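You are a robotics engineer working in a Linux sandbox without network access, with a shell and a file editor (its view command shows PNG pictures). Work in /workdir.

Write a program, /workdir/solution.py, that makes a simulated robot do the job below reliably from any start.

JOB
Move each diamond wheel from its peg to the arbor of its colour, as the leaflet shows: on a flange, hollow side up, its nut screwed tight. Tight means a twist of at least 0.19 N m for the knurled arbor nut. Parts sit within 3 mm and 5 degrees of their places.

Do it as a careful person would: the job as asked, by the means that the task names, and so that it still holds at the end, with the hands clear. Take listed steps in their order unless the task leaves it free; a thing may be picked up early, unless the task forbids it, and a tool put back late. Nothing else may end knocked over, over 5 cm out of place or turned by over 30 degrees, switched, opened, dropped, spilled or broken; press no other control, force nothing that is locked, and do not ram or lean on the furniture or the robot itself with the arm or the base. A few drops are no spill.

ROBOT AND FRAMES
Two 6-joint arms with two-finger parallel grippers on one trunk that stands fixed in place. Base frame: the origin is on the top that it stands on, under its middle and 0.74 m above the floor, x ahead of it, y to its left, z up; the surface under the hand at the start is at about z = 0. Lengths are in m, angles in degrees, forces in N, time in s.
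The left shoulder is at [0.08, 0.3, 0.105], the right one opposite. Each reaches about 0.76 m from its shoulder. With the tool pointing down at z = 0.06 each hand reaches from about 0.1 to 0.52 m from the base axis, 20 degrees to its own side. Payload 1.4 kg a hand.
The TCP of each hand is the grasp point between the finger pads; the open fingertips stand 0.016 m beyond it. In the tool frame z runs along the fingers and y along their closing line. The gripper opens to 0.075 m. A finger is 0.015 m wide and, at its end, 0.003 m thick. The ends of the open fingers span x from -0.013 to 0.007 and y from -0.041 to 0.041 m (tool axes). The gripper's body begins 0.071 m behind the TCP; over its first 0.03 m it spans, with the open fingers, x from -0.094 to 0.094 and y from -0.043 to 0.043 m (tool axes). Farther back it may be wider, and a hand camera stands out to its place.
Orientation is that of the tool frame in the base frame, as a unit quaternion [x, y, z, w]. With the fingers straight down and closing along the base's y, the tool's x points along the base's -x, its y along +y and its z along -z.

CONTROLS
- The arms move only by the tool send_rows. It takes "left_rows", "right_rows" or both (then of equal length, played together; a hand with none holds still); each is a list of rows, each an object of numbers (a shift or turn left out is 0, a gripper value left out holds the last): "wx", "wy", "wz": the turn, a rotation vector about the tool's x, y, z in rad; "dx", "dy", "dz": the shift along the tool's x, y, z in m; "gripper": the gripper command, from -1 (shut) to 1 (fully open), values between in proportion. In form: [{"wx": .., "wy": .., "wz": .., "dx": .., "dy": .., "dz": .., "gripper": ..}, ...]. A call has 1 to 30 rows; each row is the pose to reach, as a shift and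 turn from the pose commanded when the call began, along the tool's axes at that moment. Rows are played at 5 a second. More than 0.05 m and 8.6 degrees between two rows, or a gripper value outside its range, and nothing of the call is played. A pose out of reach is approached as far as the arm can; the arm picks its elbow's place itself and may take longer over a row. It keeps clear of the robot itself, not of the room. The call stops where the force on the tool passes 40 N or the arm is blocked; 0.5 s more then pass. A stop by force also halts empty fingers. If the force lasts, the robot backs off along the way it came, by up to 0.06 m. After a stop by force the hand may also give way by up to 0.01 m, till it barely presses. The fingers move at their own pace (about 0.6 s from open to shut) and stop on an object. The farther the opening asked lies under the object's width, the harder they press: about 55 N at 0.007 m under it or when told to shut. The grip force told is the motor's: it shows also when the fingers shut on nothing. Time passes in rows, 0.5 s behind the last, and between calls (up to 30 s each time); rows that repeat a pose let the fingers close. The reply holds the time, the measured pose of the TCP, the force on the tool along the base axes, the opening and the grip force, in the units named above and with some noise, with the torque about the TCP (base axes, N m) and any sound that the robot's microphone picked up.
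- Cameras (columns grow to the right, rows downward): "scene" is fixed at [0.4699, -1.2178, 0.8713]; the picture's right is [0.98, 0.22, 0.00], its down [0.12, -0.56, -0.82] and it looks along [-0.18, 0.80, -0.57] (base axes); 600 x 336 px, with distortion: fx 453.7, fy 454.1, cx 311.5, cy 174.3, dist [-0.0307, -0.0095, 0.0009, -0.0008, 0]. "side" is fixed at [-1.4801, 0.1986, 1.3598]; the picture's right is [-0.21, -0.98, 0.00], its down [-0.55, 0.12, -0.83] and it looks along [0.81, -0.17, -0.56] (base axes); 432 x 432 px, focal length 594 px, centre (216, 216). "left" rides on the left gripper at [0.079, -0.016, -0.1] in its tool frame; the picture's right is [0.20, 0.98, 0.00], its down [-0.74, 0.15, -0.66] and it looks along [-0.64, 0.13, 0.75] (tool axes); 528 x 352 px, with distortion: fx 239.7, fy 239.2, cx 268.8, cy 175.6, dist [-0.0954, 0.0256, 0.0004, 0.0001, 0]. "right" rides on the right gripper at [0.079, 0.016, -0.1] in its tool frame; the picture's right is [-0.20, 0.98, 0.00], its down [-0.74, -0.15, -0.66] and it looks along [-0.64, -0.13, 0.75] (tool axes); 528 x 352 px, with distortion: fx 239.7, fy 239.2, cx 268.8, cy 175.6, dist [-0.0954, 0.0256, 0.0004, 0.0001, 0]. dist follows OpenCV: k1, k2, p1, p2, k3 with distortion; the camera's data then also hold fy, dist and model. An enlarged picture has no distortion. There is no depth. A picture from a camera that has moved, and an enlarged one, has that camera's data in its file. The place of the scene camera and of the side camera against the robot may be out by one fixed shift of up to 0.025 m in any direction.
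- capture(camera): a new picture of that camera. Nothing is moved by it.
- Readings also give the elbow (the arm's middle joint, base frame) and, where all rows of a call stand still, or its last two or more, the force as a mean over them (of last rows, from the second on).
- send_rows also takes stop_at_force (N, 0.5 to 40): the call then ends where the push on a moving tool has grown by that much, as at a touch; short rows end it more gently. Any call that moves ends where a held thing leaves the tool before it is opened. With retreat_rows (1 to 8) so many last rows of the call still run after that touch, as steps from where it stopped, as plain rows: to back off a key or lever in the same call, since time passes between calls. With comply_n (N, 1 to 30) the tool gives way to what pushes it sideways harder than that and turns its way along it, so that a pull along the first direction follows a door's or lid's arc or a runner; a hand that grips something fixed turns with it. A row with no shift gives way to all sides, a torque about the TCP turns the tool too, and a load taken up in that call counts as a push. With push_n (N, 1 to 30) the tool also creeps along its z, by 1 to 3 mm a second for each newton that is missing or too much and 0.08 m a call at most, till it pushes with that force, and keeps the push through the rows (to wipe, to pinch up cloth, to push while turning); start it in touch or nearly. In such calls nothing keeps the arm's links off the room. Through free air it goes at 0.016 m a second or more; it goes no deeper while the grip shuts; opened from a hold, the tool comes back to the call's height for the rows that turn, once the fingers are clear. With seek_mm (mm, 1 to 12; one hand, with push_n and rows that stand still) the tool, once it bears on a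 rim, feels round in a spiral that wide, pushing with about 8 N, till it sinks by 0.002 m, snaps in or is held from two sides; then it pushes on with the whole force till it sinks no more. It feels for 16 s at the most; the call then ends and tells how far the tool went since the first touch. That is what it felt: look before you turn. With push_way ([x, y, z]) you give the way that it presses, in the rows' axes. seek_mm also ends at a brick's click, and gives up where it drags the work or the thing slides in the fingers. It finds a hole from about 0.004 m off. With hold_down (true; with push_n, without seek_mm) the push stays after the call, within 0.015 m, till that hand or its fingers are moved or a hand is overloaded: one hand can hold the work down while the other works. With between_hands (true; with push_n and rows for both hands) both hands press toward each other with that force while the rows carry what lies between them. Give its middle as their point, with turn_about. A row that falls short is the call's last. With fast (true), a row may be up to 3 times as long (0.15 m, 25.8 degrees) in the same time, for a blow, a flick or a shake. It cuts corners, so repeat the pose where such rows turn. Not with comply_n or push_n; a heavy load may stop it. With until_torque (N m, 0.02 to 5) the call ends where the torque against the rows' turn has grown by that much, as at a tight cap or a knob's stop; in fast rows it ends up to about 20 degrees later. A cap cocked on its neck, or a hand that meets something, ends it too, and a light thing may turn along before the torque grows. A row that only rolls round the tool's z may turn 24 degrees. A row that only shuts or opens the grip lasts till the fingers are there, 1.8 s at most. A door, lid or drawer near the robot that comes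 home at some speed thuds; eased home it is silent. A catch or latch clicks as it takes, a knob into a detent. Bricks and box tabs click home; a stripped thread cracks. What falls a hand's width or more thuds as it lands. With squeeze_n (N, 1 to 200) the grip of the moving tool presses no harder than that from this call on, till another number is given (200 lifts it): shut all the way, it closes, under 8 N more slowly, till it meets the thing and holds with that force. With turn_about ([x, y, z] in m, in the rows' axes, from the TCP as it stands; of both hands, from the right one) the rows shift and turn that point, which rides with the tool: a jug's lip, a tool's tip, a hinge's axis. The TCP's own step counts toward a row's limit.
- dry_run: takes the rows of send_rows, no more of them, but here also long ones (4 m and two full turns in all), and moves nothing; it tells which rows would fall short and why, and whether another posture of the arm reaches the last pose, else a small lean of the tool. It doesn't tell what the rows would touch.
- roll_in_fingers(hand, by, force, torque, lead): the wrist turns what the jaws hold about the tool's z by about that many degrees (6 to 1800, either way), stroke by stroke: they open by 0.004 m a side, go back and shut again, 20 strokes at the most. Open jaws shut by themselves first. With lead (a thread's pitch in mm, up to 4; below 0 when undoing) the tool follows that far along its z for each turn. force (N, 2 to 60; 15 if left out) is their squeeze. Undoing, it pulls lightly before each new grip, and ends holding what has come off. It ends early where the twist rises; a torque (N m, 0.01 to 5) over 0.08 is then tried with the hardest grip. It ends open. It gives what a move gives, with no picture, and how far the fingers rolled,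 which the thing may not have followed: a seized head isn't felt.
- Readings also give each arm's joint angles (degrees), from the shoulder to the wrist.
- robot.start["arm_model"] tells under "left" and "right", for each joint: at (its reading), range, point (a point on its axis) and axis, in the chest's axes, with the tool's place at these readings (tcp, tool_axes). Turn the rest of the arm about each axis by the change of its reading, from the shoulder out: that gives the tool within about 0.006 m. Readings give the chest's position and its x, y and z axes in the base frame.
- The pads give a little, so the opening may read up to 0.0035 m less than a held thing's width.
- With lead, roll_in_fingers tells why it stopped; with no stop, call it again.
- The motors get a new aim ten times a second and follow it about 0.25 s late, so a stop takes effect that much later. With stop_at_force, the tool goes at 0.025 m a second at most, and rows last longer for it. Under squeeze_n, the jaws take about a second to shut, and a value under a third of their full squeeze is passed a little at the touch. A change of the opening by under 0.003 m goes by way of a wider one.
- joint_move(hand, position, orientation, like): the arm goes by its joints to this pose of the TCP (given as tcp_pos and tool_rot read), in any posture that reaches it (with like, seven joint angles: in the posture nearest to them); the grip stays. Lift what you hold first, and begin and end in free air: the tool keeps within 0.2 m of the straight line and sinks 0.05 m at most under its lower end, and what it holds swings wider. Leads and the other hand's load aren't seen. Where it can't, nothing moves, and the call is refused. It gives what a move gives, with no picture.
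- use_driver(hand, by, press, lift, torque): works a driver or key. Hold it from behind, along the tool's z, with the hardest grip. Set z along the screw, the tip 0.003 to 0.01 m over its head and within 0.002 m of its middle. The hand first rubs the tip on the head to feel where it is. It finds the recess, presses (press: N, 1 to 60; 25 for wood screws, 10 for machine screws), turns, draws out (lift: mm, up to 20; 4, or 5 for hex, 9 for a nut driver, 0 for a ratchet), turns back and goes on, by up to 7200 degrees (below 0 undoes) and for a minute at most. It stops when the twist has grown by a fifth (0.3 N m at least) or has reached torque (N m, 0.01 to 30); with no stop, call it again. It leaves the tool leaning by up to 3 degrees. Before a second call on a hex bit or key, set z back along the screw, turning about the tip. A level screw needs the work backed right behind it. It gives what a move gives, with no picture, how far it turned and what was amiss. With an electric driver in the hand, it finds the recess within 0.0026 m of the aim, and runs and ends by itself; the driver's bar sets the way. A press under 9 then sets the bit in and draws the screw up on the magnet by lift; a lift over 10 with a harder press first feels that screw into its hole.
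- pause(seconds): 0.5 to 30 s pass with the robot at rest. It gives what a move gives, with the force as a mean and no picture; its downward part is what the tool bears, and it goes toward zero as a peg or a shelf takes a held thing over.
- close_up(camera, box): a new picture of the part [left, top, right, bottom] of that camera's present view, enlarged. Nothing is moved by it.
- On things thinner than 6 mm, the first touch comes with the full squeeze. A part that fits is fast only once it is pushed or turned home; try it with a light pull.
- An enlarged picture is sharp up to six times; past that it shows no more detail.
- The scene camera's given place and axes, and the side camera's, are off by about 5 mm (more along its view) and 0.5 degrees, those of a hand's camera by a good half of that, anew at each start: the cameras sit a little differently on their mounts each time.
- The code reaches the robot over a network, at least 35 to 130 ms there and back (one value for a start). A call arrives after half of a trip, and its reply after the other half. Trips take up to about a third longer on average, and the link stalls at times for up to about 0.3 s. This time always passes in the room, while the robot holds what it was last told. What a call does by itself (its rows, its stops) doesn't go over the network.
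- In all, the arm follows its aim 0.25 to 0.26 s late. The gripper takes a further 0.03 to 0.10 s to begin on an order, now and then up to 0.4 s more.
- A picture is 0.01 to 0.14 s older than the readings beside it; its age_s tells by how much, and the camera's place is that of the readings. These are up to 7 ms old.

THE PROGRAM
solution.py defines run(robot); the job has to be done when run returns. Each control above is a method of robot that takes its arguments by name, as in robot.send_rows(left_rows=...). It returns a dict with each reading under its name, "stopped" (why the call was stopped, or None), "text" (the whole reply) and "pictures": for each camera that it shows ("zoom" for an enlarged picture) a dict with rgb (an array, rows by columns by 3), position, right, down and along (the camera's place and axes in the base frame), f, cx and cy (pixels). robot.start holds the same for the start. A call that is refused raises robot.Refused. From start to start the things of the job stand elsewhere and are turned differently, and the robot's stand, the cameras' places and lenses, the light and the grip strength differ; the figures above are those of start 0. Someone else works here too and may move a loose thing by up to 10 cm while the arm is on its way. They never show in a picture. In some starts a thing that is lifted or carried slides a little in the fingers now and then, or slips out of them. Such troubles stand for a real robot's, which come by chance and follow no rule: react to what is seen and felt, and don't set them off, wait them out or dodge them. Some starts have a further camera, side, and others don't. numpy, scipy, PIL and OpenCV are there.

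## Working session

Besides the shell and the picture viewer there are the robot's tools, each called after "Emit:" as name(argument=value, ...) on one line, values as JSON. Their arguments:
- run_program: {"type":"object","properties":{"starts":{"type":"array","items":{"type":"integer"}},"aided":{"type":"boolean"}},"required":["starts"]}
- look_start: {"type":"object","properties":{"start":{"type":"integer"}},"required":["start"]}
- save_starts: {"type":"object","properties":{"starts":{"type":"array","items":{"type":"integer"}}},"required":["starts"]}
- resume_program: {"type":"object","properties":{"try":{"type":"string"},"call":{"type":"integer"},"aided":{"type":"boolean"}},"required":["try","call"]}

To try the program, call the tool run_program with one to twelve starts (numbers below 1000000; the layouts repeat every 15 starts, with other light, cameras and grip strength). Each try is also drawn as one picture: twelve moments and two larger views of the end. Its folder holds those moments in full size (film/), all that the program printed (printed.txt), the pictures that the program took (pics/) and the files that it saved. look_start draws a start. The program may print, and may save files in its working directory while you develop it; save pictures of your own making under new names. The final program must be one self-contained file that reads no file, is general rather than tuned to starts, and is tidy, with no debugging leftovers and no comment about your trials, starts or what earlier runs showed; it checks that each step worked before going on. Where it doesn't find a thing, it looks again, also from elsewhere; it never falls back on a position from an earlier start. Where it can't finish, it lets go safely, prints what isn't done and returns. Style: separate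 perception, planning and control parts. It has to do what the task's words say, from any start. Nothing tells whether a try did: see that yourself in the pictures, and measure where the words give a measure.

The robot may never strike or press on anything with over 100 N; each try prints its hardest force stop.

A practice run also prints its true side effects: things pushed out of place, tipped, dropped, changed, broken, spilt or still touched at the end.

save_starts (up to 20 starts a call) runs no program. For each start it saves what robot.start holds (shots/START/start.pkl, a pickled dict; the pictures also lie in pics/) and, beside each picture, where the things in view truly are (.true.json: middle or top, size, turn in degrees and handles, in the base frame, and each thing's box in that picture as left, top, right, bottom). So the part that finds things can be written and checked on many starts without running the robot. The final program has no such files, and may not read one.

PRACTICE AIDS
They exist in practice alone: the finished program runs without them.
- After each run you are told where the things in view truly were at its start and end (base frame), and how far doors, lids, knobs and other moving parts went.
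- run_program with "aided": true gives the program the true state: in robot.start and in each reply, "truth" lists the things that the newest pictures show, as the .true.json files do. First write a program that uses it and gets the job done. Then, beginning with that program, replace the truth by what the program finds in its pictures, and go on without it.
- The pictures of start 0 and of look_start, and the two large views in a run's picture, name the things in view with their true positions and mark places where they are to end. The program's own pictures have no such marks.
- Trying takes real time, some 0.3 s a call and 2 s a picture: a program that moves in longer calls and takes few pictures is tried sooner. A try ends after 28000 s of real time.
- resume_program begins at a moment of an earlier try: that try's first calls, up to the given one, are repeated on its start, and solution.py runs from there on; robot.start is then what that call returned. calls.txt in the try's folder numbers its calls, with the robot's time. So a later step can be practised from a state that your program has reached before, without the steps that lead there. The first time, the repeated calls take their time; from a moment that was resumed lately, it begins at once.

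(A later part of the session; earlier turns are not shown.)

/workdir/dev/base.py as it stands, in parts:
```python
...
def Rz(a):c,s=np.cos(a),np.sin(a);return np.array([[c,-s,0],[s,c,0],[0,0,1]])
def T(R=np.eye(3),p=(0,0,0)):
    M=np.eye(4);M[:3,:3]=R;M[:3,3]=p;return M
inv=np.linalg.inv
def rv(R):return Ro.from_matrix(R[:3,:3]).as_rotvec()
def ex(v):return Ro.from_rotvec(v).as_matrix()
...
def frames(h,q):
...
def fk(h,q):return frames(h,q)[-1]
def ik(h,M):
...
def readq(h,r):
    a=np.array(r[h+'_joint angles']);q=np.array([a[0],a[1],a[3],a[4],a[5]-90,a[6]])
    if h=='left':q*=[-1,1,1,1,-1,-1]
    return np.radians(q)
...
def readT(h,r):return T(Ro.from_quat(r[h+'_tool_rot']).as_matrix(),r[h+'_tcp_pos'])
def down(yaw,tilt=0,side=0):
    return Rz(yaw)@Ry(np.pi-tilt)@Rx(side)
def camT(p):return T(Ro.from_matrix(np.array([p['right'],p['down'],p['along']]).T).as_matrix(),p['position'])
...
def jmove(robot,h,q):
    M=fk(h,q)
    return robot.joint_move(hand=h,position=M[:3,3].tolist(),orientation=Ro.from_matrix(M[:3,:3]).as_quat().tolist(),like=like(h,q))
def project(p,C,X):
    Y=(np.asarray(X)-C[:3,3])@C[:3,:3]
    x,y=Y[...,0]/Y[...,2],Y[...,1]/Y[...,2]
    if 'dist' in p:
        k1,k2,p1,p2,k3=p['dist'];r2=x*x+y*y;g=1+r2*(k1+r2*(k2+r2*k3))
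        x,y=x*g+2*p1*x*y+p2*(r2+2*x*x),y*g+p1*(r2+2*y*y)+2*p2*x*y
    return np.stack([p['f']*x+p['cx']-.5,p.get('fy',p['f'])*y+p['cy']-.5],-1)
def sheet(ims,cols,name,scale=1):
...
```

```bash
cd /workdir/dev; cat > cal0.py <<'E'
from base import *
from scipy.optimize import least_squares
V,d=pickle.load(open('V1.pkl','rb'))
h='right'
def grav(q):
    F=frames(h,q);ms=[(1,1.47,(0,0,.132)),(2,.98,(-.05,0,.12)),(3,.47,(-.05,0,.05)),(4,.4,(0,0,.005)),(5,.55,(0.005,0,.07))];ax=[2,1,1,1,0,2];t=np.zeros(6)
    for k,m,c in ms:
        P=(F[k]@[*c,1])[:3]
        for j in range(k+1):t[j]+=np.cross(P-F[j][:3,3],[0,0,-9.81*m])@F[j][:3,ax[j]]
    return t
for run in ['005_start13','005_start10']:
    W=[v for v in V if v['run']==run]
    cams=[inv(readT(h,v['r']))@camT(v['p']) for v in W];cam=T(Ro.from_matrix([c[:3,:3] for c in cams]).mean().as_matrix(),np.mean([c[:3,3] for c in cams],0))
    print('cam sd',np.std([c[:3,3] for c in cams],0)*1e3,np.degrees(np.std([rv(inv(cam)@c) for c in cams],0)))
    Q=np.array([ik(h,camT(v['p'])@inv(cam)) for v in W]);C=[v['S']@v['C'] for v in W];G=np.array([grav(q) for q in Q]);E=np.array([v['q'] for v in W])-Q
    print('q noise',np.degrees(np.std(Q-[readq(h,v['r']) for v in W],0)),np.degrees(np.std(Q-[ik(h,readT(h,v['r'])) for v in W],0)))
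    Qc=Q-Q.mean(0)
    feats={'off':np.ones_like(Q),'grav':G,'dir':np.clip(E/np.radians([.5,1.4,1.2,1.45,1,.85]),-1,1),'gsign':np.tanh(G/.02),'gain':Qc,'quad':Qc**2}
    for use in [[],['off'],['off','grav'],['off','grav','dir'],['off','grav','dir','gsign'],['off','grav','dir','gsign','gain','quad']]:
        def res(x,full=False):
            dq=sum((feats[k]*x[12+6*i:18+6*i] for i,k in enumerate(use)),0*Q);B=T(ex(x[6:9]),x[9:12]);K=cam@T(ex(x[:3]),x[3:6]);R=[]
            for q,c in zip(Q+dq,C):
                M=B@fk(h,q);N=c@inv(K);R.append(np.r_[np.degrees(rv(inv(M)@N)),(inv(M)@N)[:3,3]*1e3])
            R=np.array(R)
            return R if full else np.r_[(R*[3,3,3,1,1,1]).ravel(),x[:3]/.005,x[3:6]/.003,x[6:9]/.002,x[9:12]/.001,x[12:]/.05]
        s=least_squares(res,np.zeros(12+6*len(use)),loss='soft_l1');R=res(s.x,1)
        print(run,use,'rms',R.std(0).round(2))
        if len(use) in(3,4,6):
            print('  cam',np.degrees(s.x[:3]).round(2),(s.x[3:6]*1e3).round(1),'base',np.degrees(s.x[6:9]).round(2),(s.x[9:12]*1e3).round(1))
            for i,k in enumerate(use):print('  ',k,np.degrees(s.x[12+6*i:18+6*i]).round(2))
E
python3 cal0.py
```

```text
cam sd [0.6512 0.3781 0.1691] [0.0663 0.0847 0.0615]
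q noise [0.0624 0.1176 0.1446 0.0715 0.0593 0.0572] [0.0675 0.1323 0.1635 0.095  0.0775 0.0802]
005_start13 [] rms [0.6  0.66 0.24 2.64 2.28 2.28]
005_start13 ['off'] rms [0.18 0.17 0.18 0.9  0.55 0.48]
005_start13 ['off', 'grav'] rms [0.14 0.12 0.17 0.79 0.54 0.45]
005_start13 ['off', 'grav', 'dir'] rms [0.09 0.08 0.07 0.39 0.35 0.32]
  cam [0.03 0.17 0.05] [2.6 0.2 2.8] base [-0.12 -0.02  0.1 ] [ 8.   0.9 -0.6]
   off [-0.32 -0.37  0.14  1.96 -1.09 -4.03]
   grav [-0.    0.03 -0.01  0.82  1.05  0.24]
   dir [-0.31 -0.1  -0.02 -0.07 -0.15 -0.11]
005_start13 ['off', 'grav', 'dir', 'gsign'] rms [0.08 0.08 0.07 0.38 0.35 0.32]
  cam [0.02 0.16 0.04] [2.6 0.1 2.9] base [-0.11 -0.02  0.1 ] [ 8.   0.9 -0.6]
   off [-0.32 -0.19  0.08  0.99 -1.09 -4.03]
   grav [ 0.    0.03 -0.02  0.82  0.33 -0.  ]
   dir [-0.31 -0.1  -0.02 -0.08 -0.16 -0.1 ]
   gsign [-0.   -0.19  0.08  0.99  0.06  0.06]
005_start13 ['off', 'grav', 'dir', 'gsign', 'gain', 'quad'] rms [0.09 0.08 0.08 0.36 0.32 0.29]
  cam [0.01 0.16 0.04] [2.6 0.4 2.6] base [-0.12 -0.02  0.1 ] [ 7.6  0.8 -0.2]
   off [-0.35 -0.21  0.07  0.84 -1.1  -4.06]
   grav [-0.    0.06  0.01  1.07  0.12 -0.  ]
   dir [-0.32 -0.1  -0.03 -0.09 -0.16 -0.09]
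   gsign [ 0.   -0.21  0.07  0.84  0.07 -0.04]
   gain [-0.11 -0.14  0.15  0.57 -0.   -0.04]
   quad [-0.09 -0.2   0.06 -0.05 -0.12 -0.  ]
cam sd [0.5984 0.4799 0.1968] [0.0634 0.0522 0.0497]
q noise [0.1    0.0801 0.1111 0.0581 0.0468 0.1018] [0.099  0.1003 0.1214 0.065  0.0613 0.1032]
005_start10 [] rms [0.95 0.77 0.46 3.81 4.47 3.7 ]
005_start10 ['off'] rms [0.16 0.18 0.15 0.64 0.5  0.35]
005_start10 ['off', 'grav'] rms [0.12 0.16 0.16 0.6  0.5  0.29]
005_start10 ['off', 'grav', 'dir'] rms [0.09 0.12 0.09 0.4  0.42 0.26]
  cam [-0.01  0.08  0.03] [ 2.3 -1.3  3.8] base [-0.13 -0.71 -0.1 ] [-15.2  -0.8   0. ]
   off [ 0.04  0.55 -0.31 -3.87 -0.5   0.85]
   grav [ 0.    0.03 -0.02  0.44  0.94  0.32]
   dir [-0.22 -0.01 -0.01 -0.06 -0.14 -0.08]
005_start10 ['off', 'grav', 'dir', 'gsign'] rms [0.09 0.12 0.09 0.4  0.42 0.26]
  cam [-0.02  0.08  0.03] [ 2.3 -1.4  3.9] base [-0.13 -0.72 -0.1 ] [-15.2  -0.8   0.1]
   off [ 0.04  0.54 -0.14 -1.93 -0.51  0.85]
   grav [-0.    0.03 -0.03  0.45  0.48 -0.  ]
   dir [-0.22 -0.01 -0.01 -0.06 -0.14 -0.07]
   gsign [-0.    0.02 -0.14 -1.93  0.04  0.08]
005_start10 ['off', 'grav', 'dir', 'gsign', 'gain', 'quad'] rms [0.09 0.12 0.09 0.38 0.39 0.25]
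  cam [-0.03  0.08  0.03] [ 2.2 -1.4  3.9] base [-0.13 -0.71 -0.1 ] [-15.3  -0.7   0.1]
   off [-0.01  0.43  0.   -1.94 -0.5   0.81]
   grav [-0.    0.06 -0.09  0.5   0.27 -0.01]
   dir [-0.21 -0.01 -0.02 -0.06 -0.15 -0.07]
   gsign [ 0.    0.01  0.   -1.94  0.02  0.11]
   gain [-0.02 -0.17  0.13  0.12 -0.1  -0.  ]
   quad [ 0.19 -0.11 -0.02  0.2  -0.07  0.02]
```

```bash
cd /workdir; cat > solution.py <<'E'
import sys;sys.path.insert(0,'/workdir/dev')
from base import *
def run(robot):
    out={}
    for h,p,yaw in(('right',(0.25,-0.42,0.15),-0.9),('left',(0.2,0.2,0.15),-0.9)):
        q=ik(h,T(down(yaw),p));jmove(robot,h,q);robot.pause(seconds=1)
        if h=='right':
          for i in range(5):
            r=robot.pause(seconds=.5);pic=robot.capture(camera=h)['pictures'][h];D=inv(readT(h,r))@camT(pic)
            print(r[h+'_tcp_pos'],r[h+'_tool_rot'],r[h+'_joint angles'],pic['position'],pic['along'],D[:3,3])
          qm=ik(h,readT(h,r));t=r['time'];r=jmove(robot,h,qm);print('resync',r['time']-t,r[h+'_tcp_pos'],r[h+'_force'],r[h+'_moment'])
          for j in range(6):
            for s in(1,-1):
              q2=qm.copy();q2[j]+=s*np.radians(.3 if j==0 else .7);jmove(robot,h,q2);r=robot.pause(seconds=2);print(j,s,np.degrees(q2-readq(h,r)).round(1),r[h+'_force'],r[h+'_moment'])
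        for g in (1,0,-1):
            r=robot.send_rows(**{h+'_rows':[dict(gripper=g)]})
            out[h,g]=(r,robot.capture(camera=h)['pictures'][h],robot.close_up(camera=h,box=[160,90,380,236])['pictures']['zoom'])
    pickle.dump(out,open('log.pkl','wb'))
E
```

```text
(no output)
```

Emit:
run_program(starts=[13], aided=true)

```text
start 13: the program ran to its end; ended at 58 s after 57 calls; force stops 0; side effects: none; picture: runs/007_start13/film.png
truly, at the start (base frame, m): backing flange middle [0.15, 0.049, 0.007], turned -106.0 degrees; green diamond wheel middle [0.449, -0.053, 0.038], turned -45.0 degrees; backing flange middle [0.229, -0.236, 0.007], turned -172.0 degrees; red diamond wheel middle [0.54, -0.144, 0.038], turned -44.0 degrees; backing flange middle [0.264, 0.127, 0.007], turned -139.0 degrees; blue diamond wheel middle [0.357, 0.039, 0.038], turned -45.0 degrees; knurled arbor nut middle [0.427, -0.373, 0.022], turned -38.0 degrees; knurled arbor nut middle [0.518, -0.365, 0.022], turned -60.0 degrees; knurled arbor nut middle [0.634, -0.28, 0.022], turned 27.0 degrees; clamp disc middle [0.679, -0.445, 0.013], turned -5.0 degrees; wheel magazine leaflet middle [0.572, 0.087, 0.133], turned -43.0 degrees; grinding segment middle [0.73, -0.578, 0.049], turned 45.0 degrees; grinding segment middle [0.758, -0.55, 0.049], turned 45.0 degrees
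truly, at the end (base frame, m): backing flange middle [0.15, 0.049, 0.007], turned -106.0 degrees; green diamond wheel middle [0.449, -0.053, 0.038], turned -45.0 degrees; backing flange middle [0.229, -0.236, 0.007], turned -172.0 degrees; red diamond wheel middle [0.54, -0.144, 0.038], turned -44.0 degrees; backing flange middle [0.264, 0.127, 0.007], turned -139.0 degrees; blue diamond wheel middle [0.357, 0.039, 0.038], turned -45.0 degrees; knurled arbor nut middle [0.427, -0.373, 0.022], turned -38.0 degrees; knurled arbor nut middle [0.518, -0.365, 0.022], turned -60.0 degrees; knurled arbor nut middle [0.634, -0.28, 0.022], turned 27.0 degrees; wheel magazine leaflet middle [0.572, 0.087, 0.133], turned -43.0 degrees
[0.2524, -0.4214, 0.1517] [0.429, 0.903, 0.0, 0.005] [-35.3, -0.8, 0.0, 99.2, 81.0, 89.9, 15.5] [ 0.2151 -0.3505  0.2508] [ 0.3092 -0.5867 -0.7484] [ 0.0776  0.0163 -0.0997]
[0.2524, -0.4214, 0.1517] [0.429, 0.903, 0.0, 0.005] [-35.3, -0.8, 0.0, 99.3, 81.0, 89.9, 15.5] [ 0.2151 -0.3504  0.2508] [ 0.309  -0.5866 -0.7486] [ 0.0777  0.0164 -0.0997]
[0.2523, -0.4213, 0.1516] [0.429, 0.903, 0.0, 0.005] [-35.3, -0.8, 0.0, 99.3, 81.0, 89.9, 15.5] [ 0.215  -0.3504  0.2508] [ 0.3087 -0.5865 -0.7487] [ 0.0776  0.0163 -0.0998]
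[0.2525, -0.4216, 0.1517] [0.429, 0.903, 0.0, 0.005] [-35.3, -0.8, 0.0, 99.3, 81.0, 89.9, 15.5] [ 0.215  -0.3504  0.2507] [ 0.3085 -0.5864 -0.7489] [ 0.078   0.0163 -0.0996]
[0.2524, -0.4215, 0.1517] [0.429, 0.903, 0.0, 0.005] [-35.3, -0.8, 0.0, 99.3, 81.0, 89.9, 15.5] [ 0.215  -0.3504  0.2507] [ 0.3083 -0.5863 -0.749 ] [ 0.0778  0.0163 -0.0996]
resync 0.9000000000000004 [0.2525, -0.4213, 0.1517] [-0.3, -0.6, -0.1] [-0.03, -0.01, -0.01]
0 1 [ 0.1 -0.  -0.   0.   0.   0. ] [0.1, -1.1, 0.1] [0.0, 0.02, 0.02]
0 -1 [-0.2 -0.  -0.   0.   0.   0.1] [0.4, 0.2, -0.2] [-0.01, 0.02, -0.03]
1 1 [-0.   0.7 -0.   0.   0.   0. ] [-0.9, 0.6, 0.5] [0.01, 0.04, 0.0]
1 -1 [-0.1 -0.7 -0.  -0.1  0.   0.1] [0.9, -0.6, -0.7] [-0.03, -0.04, 0.03]
2 1 [-0.1 -0.   0.6  0.   0.   0.1] [1.8, -0.8, 3.8] [0.03, 0.03, -0.04]
2 -1 [-0.  -0.  -0.7  0.   0.   0.1] [-2.1, 2.2, -2.6] [0.0, -0.03, 0.01]
3 1 [-0.  -0.  -0.   0.6  0.   0.1] [0.6, -0.4, -0.6] [-0.01, -0.04, -0.01]
3 -1 [-0.1 -0.  -0.  -0.6  0.   0. ] [-1.5, 0.8, -1.6] [0.03, 0.02, 0.01]
4 1 [-0.  -0.  -0.   0.   0.6  0.1] [-0.3, -0.2, -0.5] [0.07, -0.02, -0.01]
4 -1 [-0.1 -0.  -0.   0.  -0.6  0. ] [-0.2, 0.5, 0.5] [-0.05, -0.02, 0.05]
5 1 [-0.  -0.  -0.   0.   0.   0.6] [-0.5, -0.8, 0.8] [-0.03, 0.0, 0.1]
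5 -1 [-0.  -0.  -0.   0.   0.  -0.7] [-0.7, 0.3, 0.6] [-0.02, -0.01, -0.05]
```

```bash
cd /workdir; cat > t.py <<'E'
import sys;sys.path.insert(0,'dev')
from base import *
o=pickle.load(open('runs/007_start13/log.pkl','rb'))
ims=[]
for (h,g),(r,p,z) in o.items():
    im=z['rgb'].copy();im=(255*(im/255)**.6).astype(np.uint8);C=inv(readT(h,r))@camT(z);w=r[h+'_gripper_width'];print(h,g,w,r[h+'_grasp_force'],z['f'],z['cx'],z['cy'])
    for s in(1,-1):
        for X in([0,s*w/2,.016],[0,s*w/2,0],[.007,s*w/2,0],[-.013,s*w/2,0]):cv2.circle(im,tuple(np.int32(project(z,C,X))),2,(255,255,0),-1)
    ims.append(im)
sheet(ims,3,'v/a.png',1.1)
E
python3 t.py
```

```text
right 1 0.075 0.1 557.0 261.0 207.8
right 0 0.038 0.1 557.0 261.0 207.8
right -1 0.0 39.7 557.0 261.0 207.8
left 1 0.075 0.1 557.0 261.0 207.8
left 0 0.038 0.1 557.0 261.0 207.8
left -1 0.0 39.9 557.0 261.0 207.8
```

View /workdir/v/a.png

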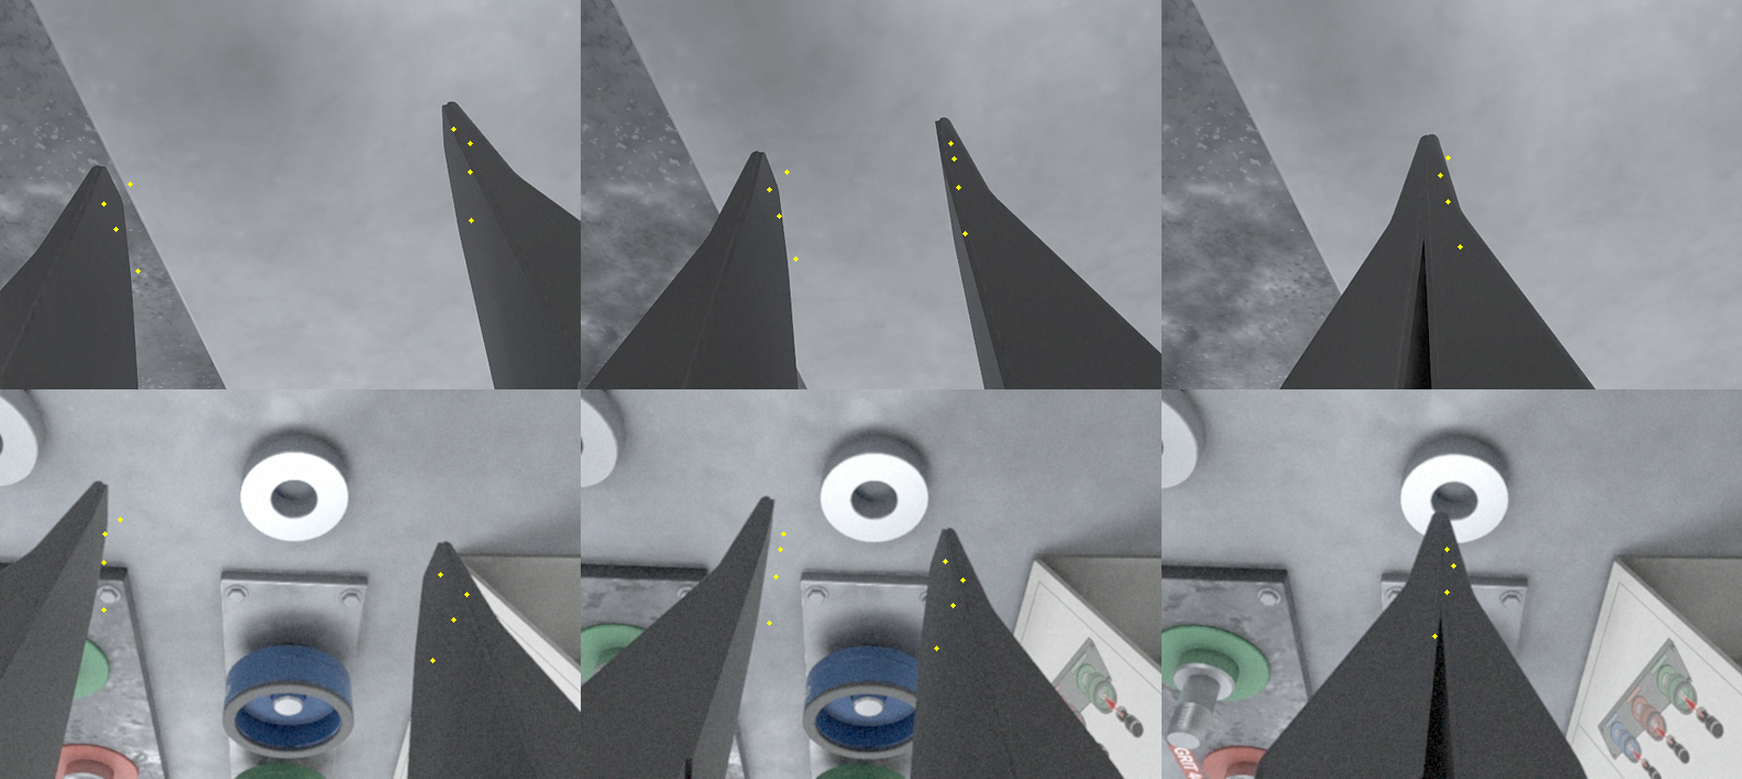

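```bash
cd /workdir/dev; cat > cal1.py <<'E'
exec(open('cal0.py').read().split('for run in')[0])
for run in ['005_start13','005_start10']:
    W=[v for v in V if v['run']==run and v['n']>450];print(len(W))
    cams=[inv(readT(h,v['r']))@camT(v['p']) for v in W];cam=T(Ro.from_matrix([c[:3,:3] for c in cams]).mean().as_matrix(),np.mean([c[:3,3] for c in cams],0));print(cam[:3,3],rv(cam))
    print('fk-tcp',np.std([(fk(h,readq(h,v['r']))-readT(h,v['r']))[:3,3] for v in W],0)*1e3,np.mean([(inv(fk(h,readq(h,v['r'])))@readT(h,v['r']))[:3,3] for v in W],0)*1e3)
    for name,Q in dict(cam=[ik(h,camT(v['p'])@inv(cam)) for v in W],tcp=[ik(h,readT(h,v['r'])) for v in W],joint=[readq(h,v['r']) for v in W]).items():
        Q=np.array(Q);C=[v['S']@v['C'] for v in W];G=np.array([grav(q) for q in Q]);E=np.array([v['q']-readq(h,v['r']) for v in W])
        feats={'off':np.ones_like(Q),'grav':G,'lin':E*10};use=list(feats)
        def res(x,full=False):
            dq=sum((feats[k]*x[12+6*i:18+6*i] for i,k in enumerate(use)),0*Q);B=T(ex(x[6:9]),x[9:12]);K=cam@T(ex(x[:3]),x[3:6]);R=[]
            for q,c in zip(Q+dq,C):
                M=B@fk(h,q);N=c@inv(K);R.append(np.r_[np.degrees(rv(inv(M)@N)),(inv(M)@N)[:3,3]*1e3])
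            R=np.array(R)
            return R if full else np.r_[(R*[3,3,3,1,1,1]).ravel()*3,x[:3]/.005,x[3:6]/.003,x[6:9]/.02,x[9:12]/.02,x[12:]/.05]
        s=least_squares(res,np.zeros(12+6*len(use)),loss='soft_l1');R=res(s.x,1)
        print(run,name,'rms',R.std(0).round(2))
    print('  cam',np.degrees(s.x[:3]).round(2),(cam[:3,:3]@s.x[3:6]*1e3).round(1),'base',np.degrees(s.x[6:9]).round(2),(s.x[9:12]*1e3).round(1))
    for i,k in enumerate(use):print('  ',k,(s.x[12+6*i:18+6*i]*(10 if k=='lin' else 57.3)).round(2))
    for j in range(6):
        e=np.degrees(E[:,j]);print(j,np.percentile(e[e>0],[20,50,80]).round(2),np.percentile(e[e<0],[20,50,80]).round(2))
    for j in (1,2):
        o=np.argsort(G[:,j]);print([(round(float(G[i,j]),1),round(float(np.degrees(E[i,j])),1)) for i in o[::2]])
E
python3 cal1.py
```

```text
48
[ 0.0788  0.0158 -0.0997] [-0.5143 -0.6318  1.6902]
fk-tcp [0.1965 0.1964 0.2045] [ 0.0398 -0.0288 -0.0008]
005_start13 cam rms [0.08 0.08 0.08 0.41 0.31 0.32]
005_start13 tcp rms [0.09 0.1  0.08 0.37 0.33 0.29]
005_start13 joint rms [0.09 0.09 0.09 0.41 0.41 0.34]
  cam [-0.02  0.17  0.03] [-2.6  2.7  1.3] base [-0.17  0.04  0.08] [ 8.6  0.1 -2.4]
   off [-0.35 -0.35 -0.73  2.35 -1.1  -4.02]
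   grav [-0.    0.03  0.1   0.63  1.11  0.8 ]
   lin [-0.55 -0.07 -0.02 -0.05 -0.14 -0.14]
0 [0.1  0.2  0.33] [-0.26 -0.16 -0.06]
1 [0.69 0.89 1.06] [-1.24 -1.04 -0.6 ]
2 [0.75 0.87 1.03] [-1.41 -1.18 -0.95]
3 [0.93 1.22 1.42] [-1.51 -1.36 -1.23]
4 [0.75 0.86 1.01] [-1.   -0.88 -0.67]
5 [0.63 0.74 0.84] [-0.84 -0.78 -0.61]
[(0.8, -0.5), (1.8, -0.5), (2.5, 0.5), (3.0, -1.1), (3.7, -1.0), (3.9, -1.1), (4.2, 0.8), (4.7, -0.6), (4.9, -1.2), (5.1, -1.1), (5.6, 0.7), (5.6, 1.0), (5.8, 0.9), (6.1, 1.1), (6.3, -1.1), (6.4, -1.4), (6.7, 0.9), (6.8, 1.1), (6.9, 0.7), (6.9, 0.7), (7.0, 1.0), (7.6, 0.8), (7.7, 1.2), (7.9, -0.6)]
[(4.9, -1.2), (4.9, -0.9), (4.9, 0.7), (5.0, 0.9), (5.0, 0.7), (5.0, 0.5), (5.0, -1.5), (5.1, -1.2), (5.1, -0.3), (5.1, 1.0), (5.1, -1.1), (5.1, -0.5), (5.2, -1.4), (5.3, 0.8), (5.3, 1.1), (5.3, 1.0), (5.3, 1.1), (5.3, -1.4), (5.3, -1.4), (5.3, 1.1), (5.4, 0.9), (5.4, -0.8), (5.4, 0.8), (5.5, -1.0)]
50
[ 0.0791  0.0159 -0.0997] [-0.5147 -0.6334  1.6898]
fk-tcp [0.1855 0.1744 0.2188] [-0.0253 -0.0344 -0.0389]
005_start10 cam rms [0.09 0.12 0.08 0.4  0.4  0.24]
005_start10 tcp rms [0.11 0.12 0.09 0.43 0.41 0.25]
005_start10 joint rms [0.11 0.13 0.1  0.42 0.43 0.29]
  cam [0.02 0.11 0.04] [-2.5  2.3  3.8] base [-0.17 -0.82 -0.2 ] [-14.6  -1.9  -0.4]
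   off [ 0.07  0.61 -1.09 -3.85 -0.53  0.84]
   grav [0.   0.03 0.12 0.4  1.2  0.98]
   lin [-0.42 -0.01 -0.02 -0.04 -0.12 -0.06]
0 [0.09 0.14 0.31] [-0.27 -0.18 -0.04]
1 [0.68 0.79 1.03] [-1.19 -0.89 -0.57]
2 [0.75 0.84 0.92] [-1.2  -1.03 -0.91]
3 [1.01 1.18 1.22] [-1.42 -1.2  -1.04]
4 [0.91 1.02 1.19] [-1.17 -1.04 -0.96]
5 [0.8  0.97 1.05] [-1.04 -0.98 -0.83]
[(-0.2, -0.2), (0.8, -0.3), (1.6, -0.7), (2.2, -0.7), (2.4, -0.7), (2.8, 0.7), (3.4, -0.9), (3.8, -0.9), (4.0, -0.0), (4.3, -0.8), (4.4, 0.8), (4.6, -1.2), (4.8, -1.2), (5.0, 1.1), (5.2, 0.8), (5.3, -1.3), (5.4, 1.1), (5.4, -1.4), (5.7, -0.9), (5.8, 0.8), (6.0, 0.8), (6.3, 0.8), (6.6, -1.3), (6.7, 1.0), (7.2, 1.3)]
[(4.9, -0.8), (4.9, -1.0), (4.9, -1.0), (5.0, -0.9), (5.0, 0.7), (5.0, 0.8), (5.0, 0.7), (5.0, -0.9), (5.0, 1.0), (5.0, 0.8), (5.1, -1.2), (5.1, 0.8), (5.1, -1.3), (5.1, 0.8), (5.1, -1.2), (5.2, 0.9), (5.2, 0.8), (5.2, 0.9), (5.3, 0.9), (5.3, -1.4), (5.3, 0.7), (5.4, 0.9), (5.4, 1.0), (5.4, -1.0), (5.5, -0.9)]
```

```bash
cd /workdir/dev; cat > ortho.py <<'E'
from base import *
V,d=pickle.load(open('V1.pkl','rb'))
def mosaic(z,v0,v1):
    u,v=np.meshgrid(np.arange(-.24,.24,.0003),np.arange(v1,v0,-.0003));X=np.dstack([u,v,u*0+z]);acc=np.zeros(X.shape);ws=np.zeros(u.shape)+1e-9
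    for w in V[::2]:
        if w['n']<450:continue
        uv=project(w['p'],w['C'],X).astype(np.float32);D=X-w['C'][:3,3];r=np.linalg.norm(D,axis=2)
        g=cv2.remap((~w['mask']).astype(np.float32),uv[...,0],uv[...,1],0)*(D@w['C'][:3,2]/r>.5)/r**6*(D[...,2]/r)**4
        acc+=cv2.remap(w['p']['rgb'],uv[...,0],uv[...,1],cv2.INTER_CUBIC)*g[...,None];ws+=g
    im=np.clip(acc/ws[...,None]*1.4,0,255).astype(np.uint8)
    for k in range(-24,25):
        x=int(round((k*.01+.24)/.0003));cv2.line(im,(x,0),(x,12 if k%5==0 else 5),(255,255,0))
    return im
a=mosaic(.012,-.22,-.075);b=mosaic(.008,-.055,.055)
cv2.imwrite('../v/a.png',np.vstack([b,a])[...,::-1])
f=a.astype(float)
for i,k in zip((-1,0,1),(1,0,2)):
    c=f[...,k]-np.maximum(f[...,(k+1)%3],f[...,(k+2)%3]);n,l,s,_=cv2.connectedComponentsWithStats((c>np.percentile(c[c>15],70)/2).astype(np.uint8))
    for x,y,w,h,A in s[1:]:
        if A>2000:print(k,np.array([-.24+(x-.5)*.0003-i*.13,-.24+(x+w-.5)*.0003-i*.13,-.075-(y-.5)*.0003+.145,-.075-(y+h-.5)*.0003+.145])*1e3)
o=pickle.load(open('../runs/007_start13/log.pkl','rb'))
for k,(r,p,z) in o.items():
    y,x=np.mgrid[:354,:528];X=np.dstack([(x+.5-z['cx'])/z['f'],(y+.5-z['cy'])/z['f'],x*0+1]);uv=project(p,np.eye(4),X).astype(np.float32)
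    w=cv2.remap(p['rgb'].mean(2).astype(np.float32),uv[...,0],uv[...,1],cv2.INTER_CUBIC)
    print(k,cv2.findTransformECC(cv2.GaussianBlur(z['rgb'].mean(2).astype(np.float32),(0,0),1.5),w,np.eye(2,3,dtype=np.float32),cv2.MOTION_TRANSLATION)[1][:,2])
E
python3 ortho.py
```

```text
1 [-36.05  35.95  36.25 -36.05]
1 [-35.75  35.35 -38.75 -53.45]
0 [-35.85  35.85  36.85 -35.75]
0 [-35.25  35.55 -38.75 -53.45]
2 [-35.35  37.25  36.25 -35.45]
2 [-35.05  36.05 -38.45 -53.45]
('right', 1) [0.1386 0.3242]
('right', 0) [0.1002 0.3027]
('right', -1) [0.0424 0.3507]
('left', 1) [0.0761 0.2004]
('left', 0) [0.0439 0.2085]
('left', -1) [0.0316 0.2541]
```

View /workdir/v/a.png

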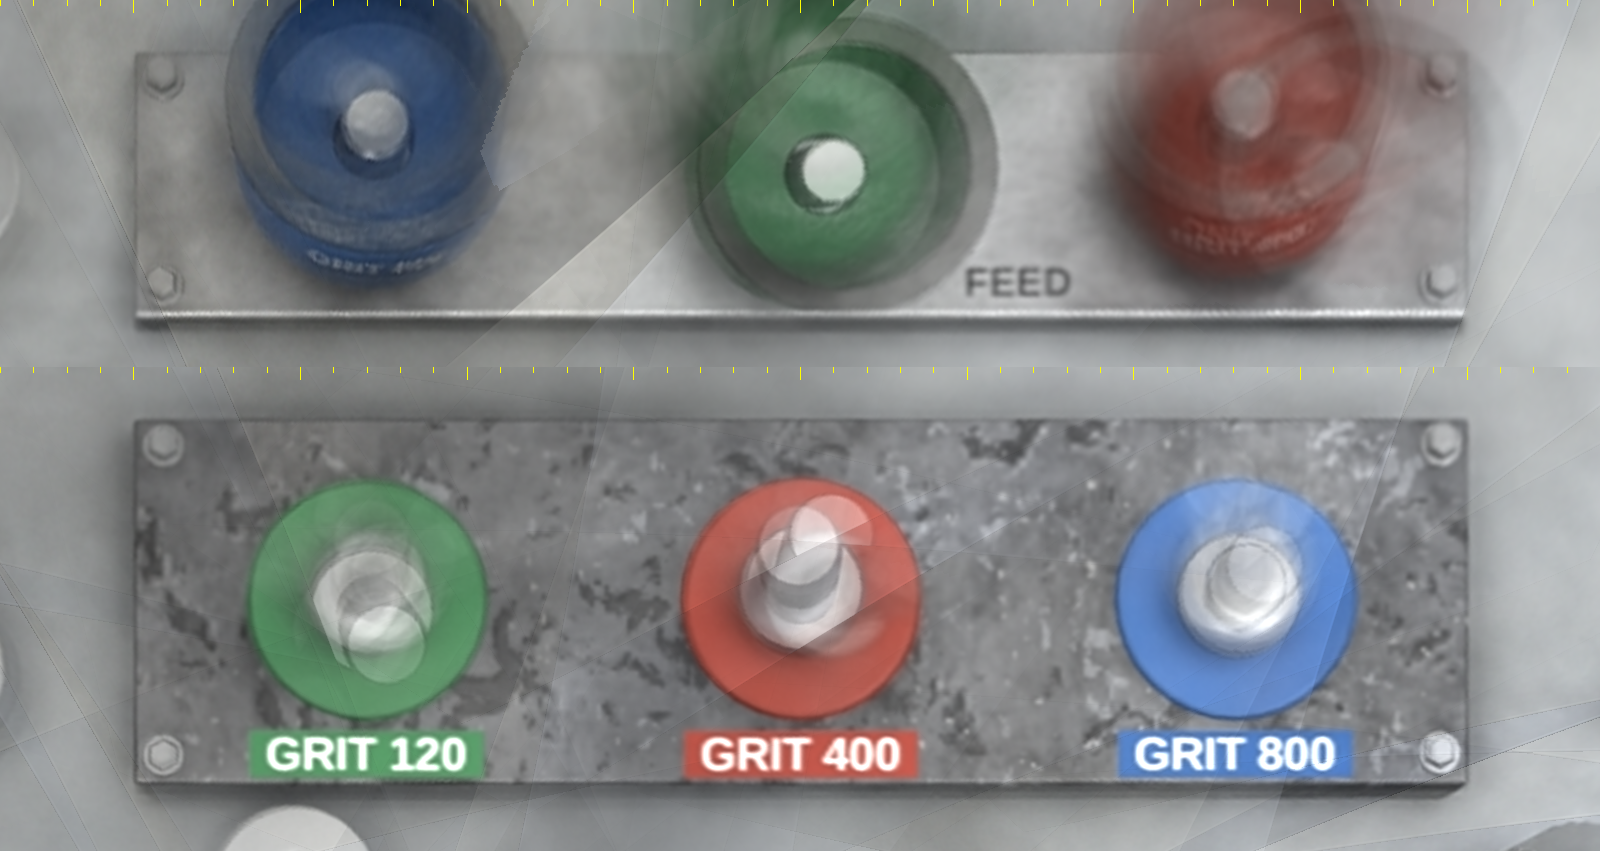

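Emit:
save_starts(starts=[15,16,17,18,19,20,21,22,23,24,25,26,27,28,29,30,31,32,33,34])

```text
shots/15: start.pkl, pics/000_scene.true.json, pics/000_right.true.json, pics/000_left.true.json, pics/000_side.true.json
shots/16: start.pkl, pics/000_scene.true.json, pics/000_right.true.json, pics/000_left.true.json, pics/000_side.true.json
shots/17: start.pkl, pics/000_scene.true.json, pics/000_right.true.json, pics/000_left.true.json, pics/000_side.true.json
shots/18: start.pkl, pics/000_scene.true.json, pics/000_right.true.json, pics/000_left.true.json, pics/000_side.true.json
shots/19: start.pkl, pics/000_scene.true.json, pics/000_right.true.json, pics/000_left.true.json, pics/000_side.true.json
shots/20: start.pkl, pics/000_scene.true.json, pics/000_right.true.json, pics/000_left.true.json, pics/000_side.true.json
shots/21: start.pkl, pics/000_scene.true.json, pics/000_right.true.json, pics/000_left.true.json, pics/000_side.true.json
shots/22: start.pkl, pics/000_scene.true.json, pics/000_right.true.json, pics/000_left.true.json, pics/000_side.true.json
shots/23: start.pkl, pics/000_scene.true.json, pics/000_right.true.json, pics/000_left.true.json, pics/000_side.true.json
shots/24: start.pkl, pics/000_scene.true.json, pics/000_right.true.json, pics/000_left.true.json, pics/000_side.true.json
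shots/25: start.pkl, pics/000_scene.true.json, pics/000_right.true.json, pics/000_left.true.json, pics/000_side.true.json
shots/26: start.pkl, pics/000_scene.true.json, pics/000_right.true.json, pics/000_left.true.json, pics/000_side.true.json
shots/27: start.pkl, pics/000_scene.true.json, pics/000_right.true.json, pics/000_left.true.json, pics/000_side.true.json
shots/28: start.pkl, pics/000_scene.true.json, pics/000_right.true.json, pics/000_left.true.json, pics/000_side.true.json
shots/29: start.pkl, pics/000_scene.true.json, pics/000_right.true.json, pics/000_left.true.json, pics/000_side.true.json
shots/30: start.pkl, pics/000_scene.true.json, pics/000_right.true.json, pics/000_left.true.json, pics/000_side.true.json
shots/31: start.pkl, pics/000_scene.true.json, pics/000_right.true.json, pics/000_left.true.json, pics/000_side.true.json
shots/32: start.pkl, pics/000_scene.true.json, pics/000_right.true.json, pics/000_left.true.json, pics/000_side.true.json
shots/33: start.pkl, pics/000_scene.true.json, pics/000_right.true.json, pics/000_left.true.json, pics/000_side.true.json
shots/34: start.pkl, pics/000_scene.true.json, pics/000_right.true.json, pics/000_left.true.json, pics/000_side.true.json
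```

```bash
cd /workdir; cat > dev/truth.py <<'E'
from base import *
import json,glob
def things(s):
    d={}
    for f in [f for k in range(s%15,200,15) for f in glob.glob(f'/workdir/shots/{k}/pics/*.true.json')]:
        for t in json.load(open(f))['things']:
            if not any(t['name']==u['name'] and np.linalg.norm(np.subtract(t['centre'],u['centre']))<.005 for u in d.values()):d[(t['name'],tuple(t['centre']))]=t
    return list(d.values())
def station(s):
    tr={t['name']:t for t in things(s)};g=tr['green diamond wheel']
    return T(Rz(np.radians(round(g['yaw']/45)*45)),g['centre'][:2]+[0])@T(p=(0,-.145,0))
def start(s):return pickle.load(open(f'/workdir/shots/{s}/start.pkl','rb'))
E
cat > t.py <<'E'
import sys;sys.path.insert(0,'dev')
from truth import *
for s in range(15,35):
    st=start(s);print(s,{c:(np.round(p['position'],2).tolist(),p['f']) for c,p in st['pictures'].items() if c in('scene','side')},sum('nut' in t['name'] for t in things(s)),st['pictures']['left']['f'])
for s in range(15):
    Si=inv(station(s));f=lambda n:[tuple((Si@[*t['centre'],1])[:2].round(3).tolist()) for t in things(s) if n in t['name']]
    print(s,'robot',Si[:2,3].round(2),'L',f('leaflet'),'F',f('flange'),'N',f('nut'))
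ims=[]
for s in (0,8,7,4):
    p=start(s)['pictures']['scene'];S=station(s)
    u,v=np.meshgrid(np.arange(-.8,.8,.002),np.arange(.6,-.5,-.002));X=np.dstack([u,v,u*0]);uv=project(p,inv(S)@camT(p),X).astype(np.float32)
    im=cv2.remap(p['rgb'],uv[...,0],uv[...,1],1);im[::50,::5]=(255,255,0);im[::5,::50]=(255,255,0);ims.append(im)
sheet(ims,2,'v/a.png')
E
python3 t.py
```

```text
15 {'scene': ([-0.39, 0.06, 0.73], 453.7), 'side': ([-0.98, 0.98, 1.48], 593.5)} 3 239.7
16 {'scene': ([-0.65, 0.3, 0.76], 453.7), 'side': ([-1.38, 0.61, 1.19], 593.5)} 3 239.7
17 {'scene': ([-0.1, 0.35, 0.78], 360.5), 'side': ([0.72, -0.92, 1.03], 581.7)} 3 239.7
18 {'scene': ([-1.17, -0.05, 1.0], 453.7), 'side': ([-0.52, -0.11, 0.64], 408.1)} 3 239.7
19 {'scene': ([-0.62, 0.1, 0.94], 453.7), 'side': ([0.77, -1.15, 0.77], 593.5)} 3 239.7
20 {'scene': ([-0.49, -0.08, 0.65], 449.7), 'side': ([-1.12, -0.0, 1.04], 593.5)} 3 239.7
21 {'scene': ([0.42, -0.84, 0.85], 410.2), 'side': ([-0.34, -0.13, 0.85], 425.1)} 3 239.7
22 {'scene': ([-0.42, 0.06, 1.12], 453.7), 'side': ([0.99, -0.33, 0.76], 438.0)} 3 239.7
23 {'scene': ([-0.68, -0.14, 1.0], 453.7), 'side': ([-1.36, -0.12, 1.58], 593.5)} 3 239.7
24 {'scene': ([-0.62, -0.63, 0.87], 453.7), 'side': ([-0.39, 0.73, 0.69], 521.8)} 3 239.7
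25 {'scene': ([-0.21, 0.26, 0.79], 404.5), 'side': ([-0.87, 0.24, 1.29], 593.5)} 3 239.7
26 {'scene': ([-0.48, 0.02, 0.64], 408.2), 'side': ([-0.9, 0.11, 1.31], 593.5)} 3 239.7
27 {'scene': ([-0.33, -0.35, 0.97], 453.7), 'side': ([0.49, 1.05, 1.23], 556.7)} 3 239.7
28 {'scene': ([-0.18, 0.04, 0.92], 453.7), 'side': ([0.56, -0.86, 1.21], 593.5)} 3 239.7
29 {'scene': ([-0.64, 0.28, 0.97], 453.7), 'side': ([-1.44, -0.04, 1.54], 593.5)} 3 239.7
30 {'scene': ([0.31, -1.19, 0.94], 453.7), 'side': ([-0.97, 1.01, 1.47], 593.5)} 3 239.7
31 {'scene': ([-0.59, 0.09, 1.49], 453.7), 'side': ([-0.16, -0.0, 0.88], 431.8)} 3 239.7
32 {'scene': ([-0.22, 0.31, 0.74], 360.7), 'side': ([0.91, -1.89, 1.23], 593.5)} 3 239.7
33 {'scene': ([-0.77, 0.03, 0.87], 453.7), 'side': ([-0.01, 0.26, 0.95], 460.4)} 3 239.7
34 {'scene': ([-0.63, 0.22, 0.87], 453.7), 'side': ([-0.51, 0.65, 1.31], 593.5)} 3 239.7
0 robot [-0.35 -0.09] L [(-0.001, 0.325)] F [(-0.294, 0.271), (-0.121, -0.119), (-0.242, -0.033)] N [(0.276, -0.074), (0.022, -0.136), (0.267, 0.129)]
1 robot [-0.35 -0.14] L [(0.059, 0.304)] F [(-0.31, -0.035), (-0.258, 0.303), (-0.342, 0.128)] N [(0.158, 0.072), (0.27, 0.12), (0.083, -0.123)]
2 robot [-0.35 -0.14] L [(-0.022, 0.322)] F [(-0.112, -0.173), (-0.301, -0.035), (-0.407, 0.003)] N [(0.209, -0.163), (0.018, -0.182), (0.301, 0.081)]
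3 robot [-0.35 -0.09] L [(0.012, 0.314)] F [(-0.263, 0.301), (-0.258, -0.007), (-0.349, 0.264)] N [(-0.046, -0.109), (0.301, 0.14), (0.18, -0.197)]
4 robot [-0.35 -0.09] L [(0.0, 0.339)] F [(-0.025, -0.09), (-0.317, 0.117), (-0.236, 0.076)] N [(0.249, 0.132), (0.296, 0.071), (0.279, 0.223)]
5 robot [-0.35 -0.14] L [(0.044, 0.323)] F [(-0.213, -0.112), (-0.397, 0.01), (-0.243, 0.273)] N [(0.025, -0.173), (0.247, 0.022), (0.317, 0.074)]
6 robot [-0.35 -0.09] L [(0.011, 0.326)] F [(-0.305, 0.2), (-0.247, 0.072), (-0.086, -0.159)] N [(0.308, 0.058), (0.136, -0.227), (0.331, 0.156)]
7 robot [-0.35 -0.14] L [(0.011, 0.337)] F [(-0.256, -0.025), (-0.331, 0.066), (-0.248, 0.194)] N [(0.348, 0.194), (0.144, -0.137), (0.243, 0.096)]
8 robot [-0.35 -0.09] L [(-0.022, 0.318)] F [(-0.257, 0.074), (-0.237, -0.105), (-0.315, 0.168)] N [(0.244, -0.134), (0.233, 0.079), (0.269, 0.25)]
9 robot [ 0.3  -0.24] L [(-0.05, 0.313)] F [(-0.25, -0.148), (0.011, 0.08), (-0.262, -0.05)] N [(0.338, 0.254), (0.204, -0.138), (0.105, -0.081)]
10 robot [-0.35 -0.09] L [(0.052, 0.316)] F [(-0.264, -0.021), (-0.342, 0.185), (-0.151, -0.087)] N [(0.016, -0.119), (0.314, 0.121), (0.296, -0.033)]
11 robot [-0.3  -0.08] L [(0.044, 0.298)] F [(-0.238, 0.037), (-0.376, 0.054), (-0.066, -0.12)] N [(0.318, 0.169), (0.276, 0.021), (0.227, -0.078)]
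12 robot [ 0.3  -0.24] L [(-0.016, 0.313)] F [(-0.254, 0.035), (-0.172, -0.22), (-0.293, 0.282)] N [(0.215, 0.087), (0.291, 0.247), (-0.027, 0.073)]
13 robot [-0.35 -0.14] L [(-0.012, 0.331)] F [(-0.284, 0.006), (-0.026, -0.14), (-0.258, 0.141)] N [(0.211, -0.097), (0.269, -0.027), (0.291, 0.115)]
14 robot [-0.31 -0.14] L [(0.045, 0.32)] F [(-0.099, -0.131), (-0.337, 0.142), (-0.288, 0.232)] N [(0.124, -0.187), (0.25, 0.109), (0.08, -0.102)]
```

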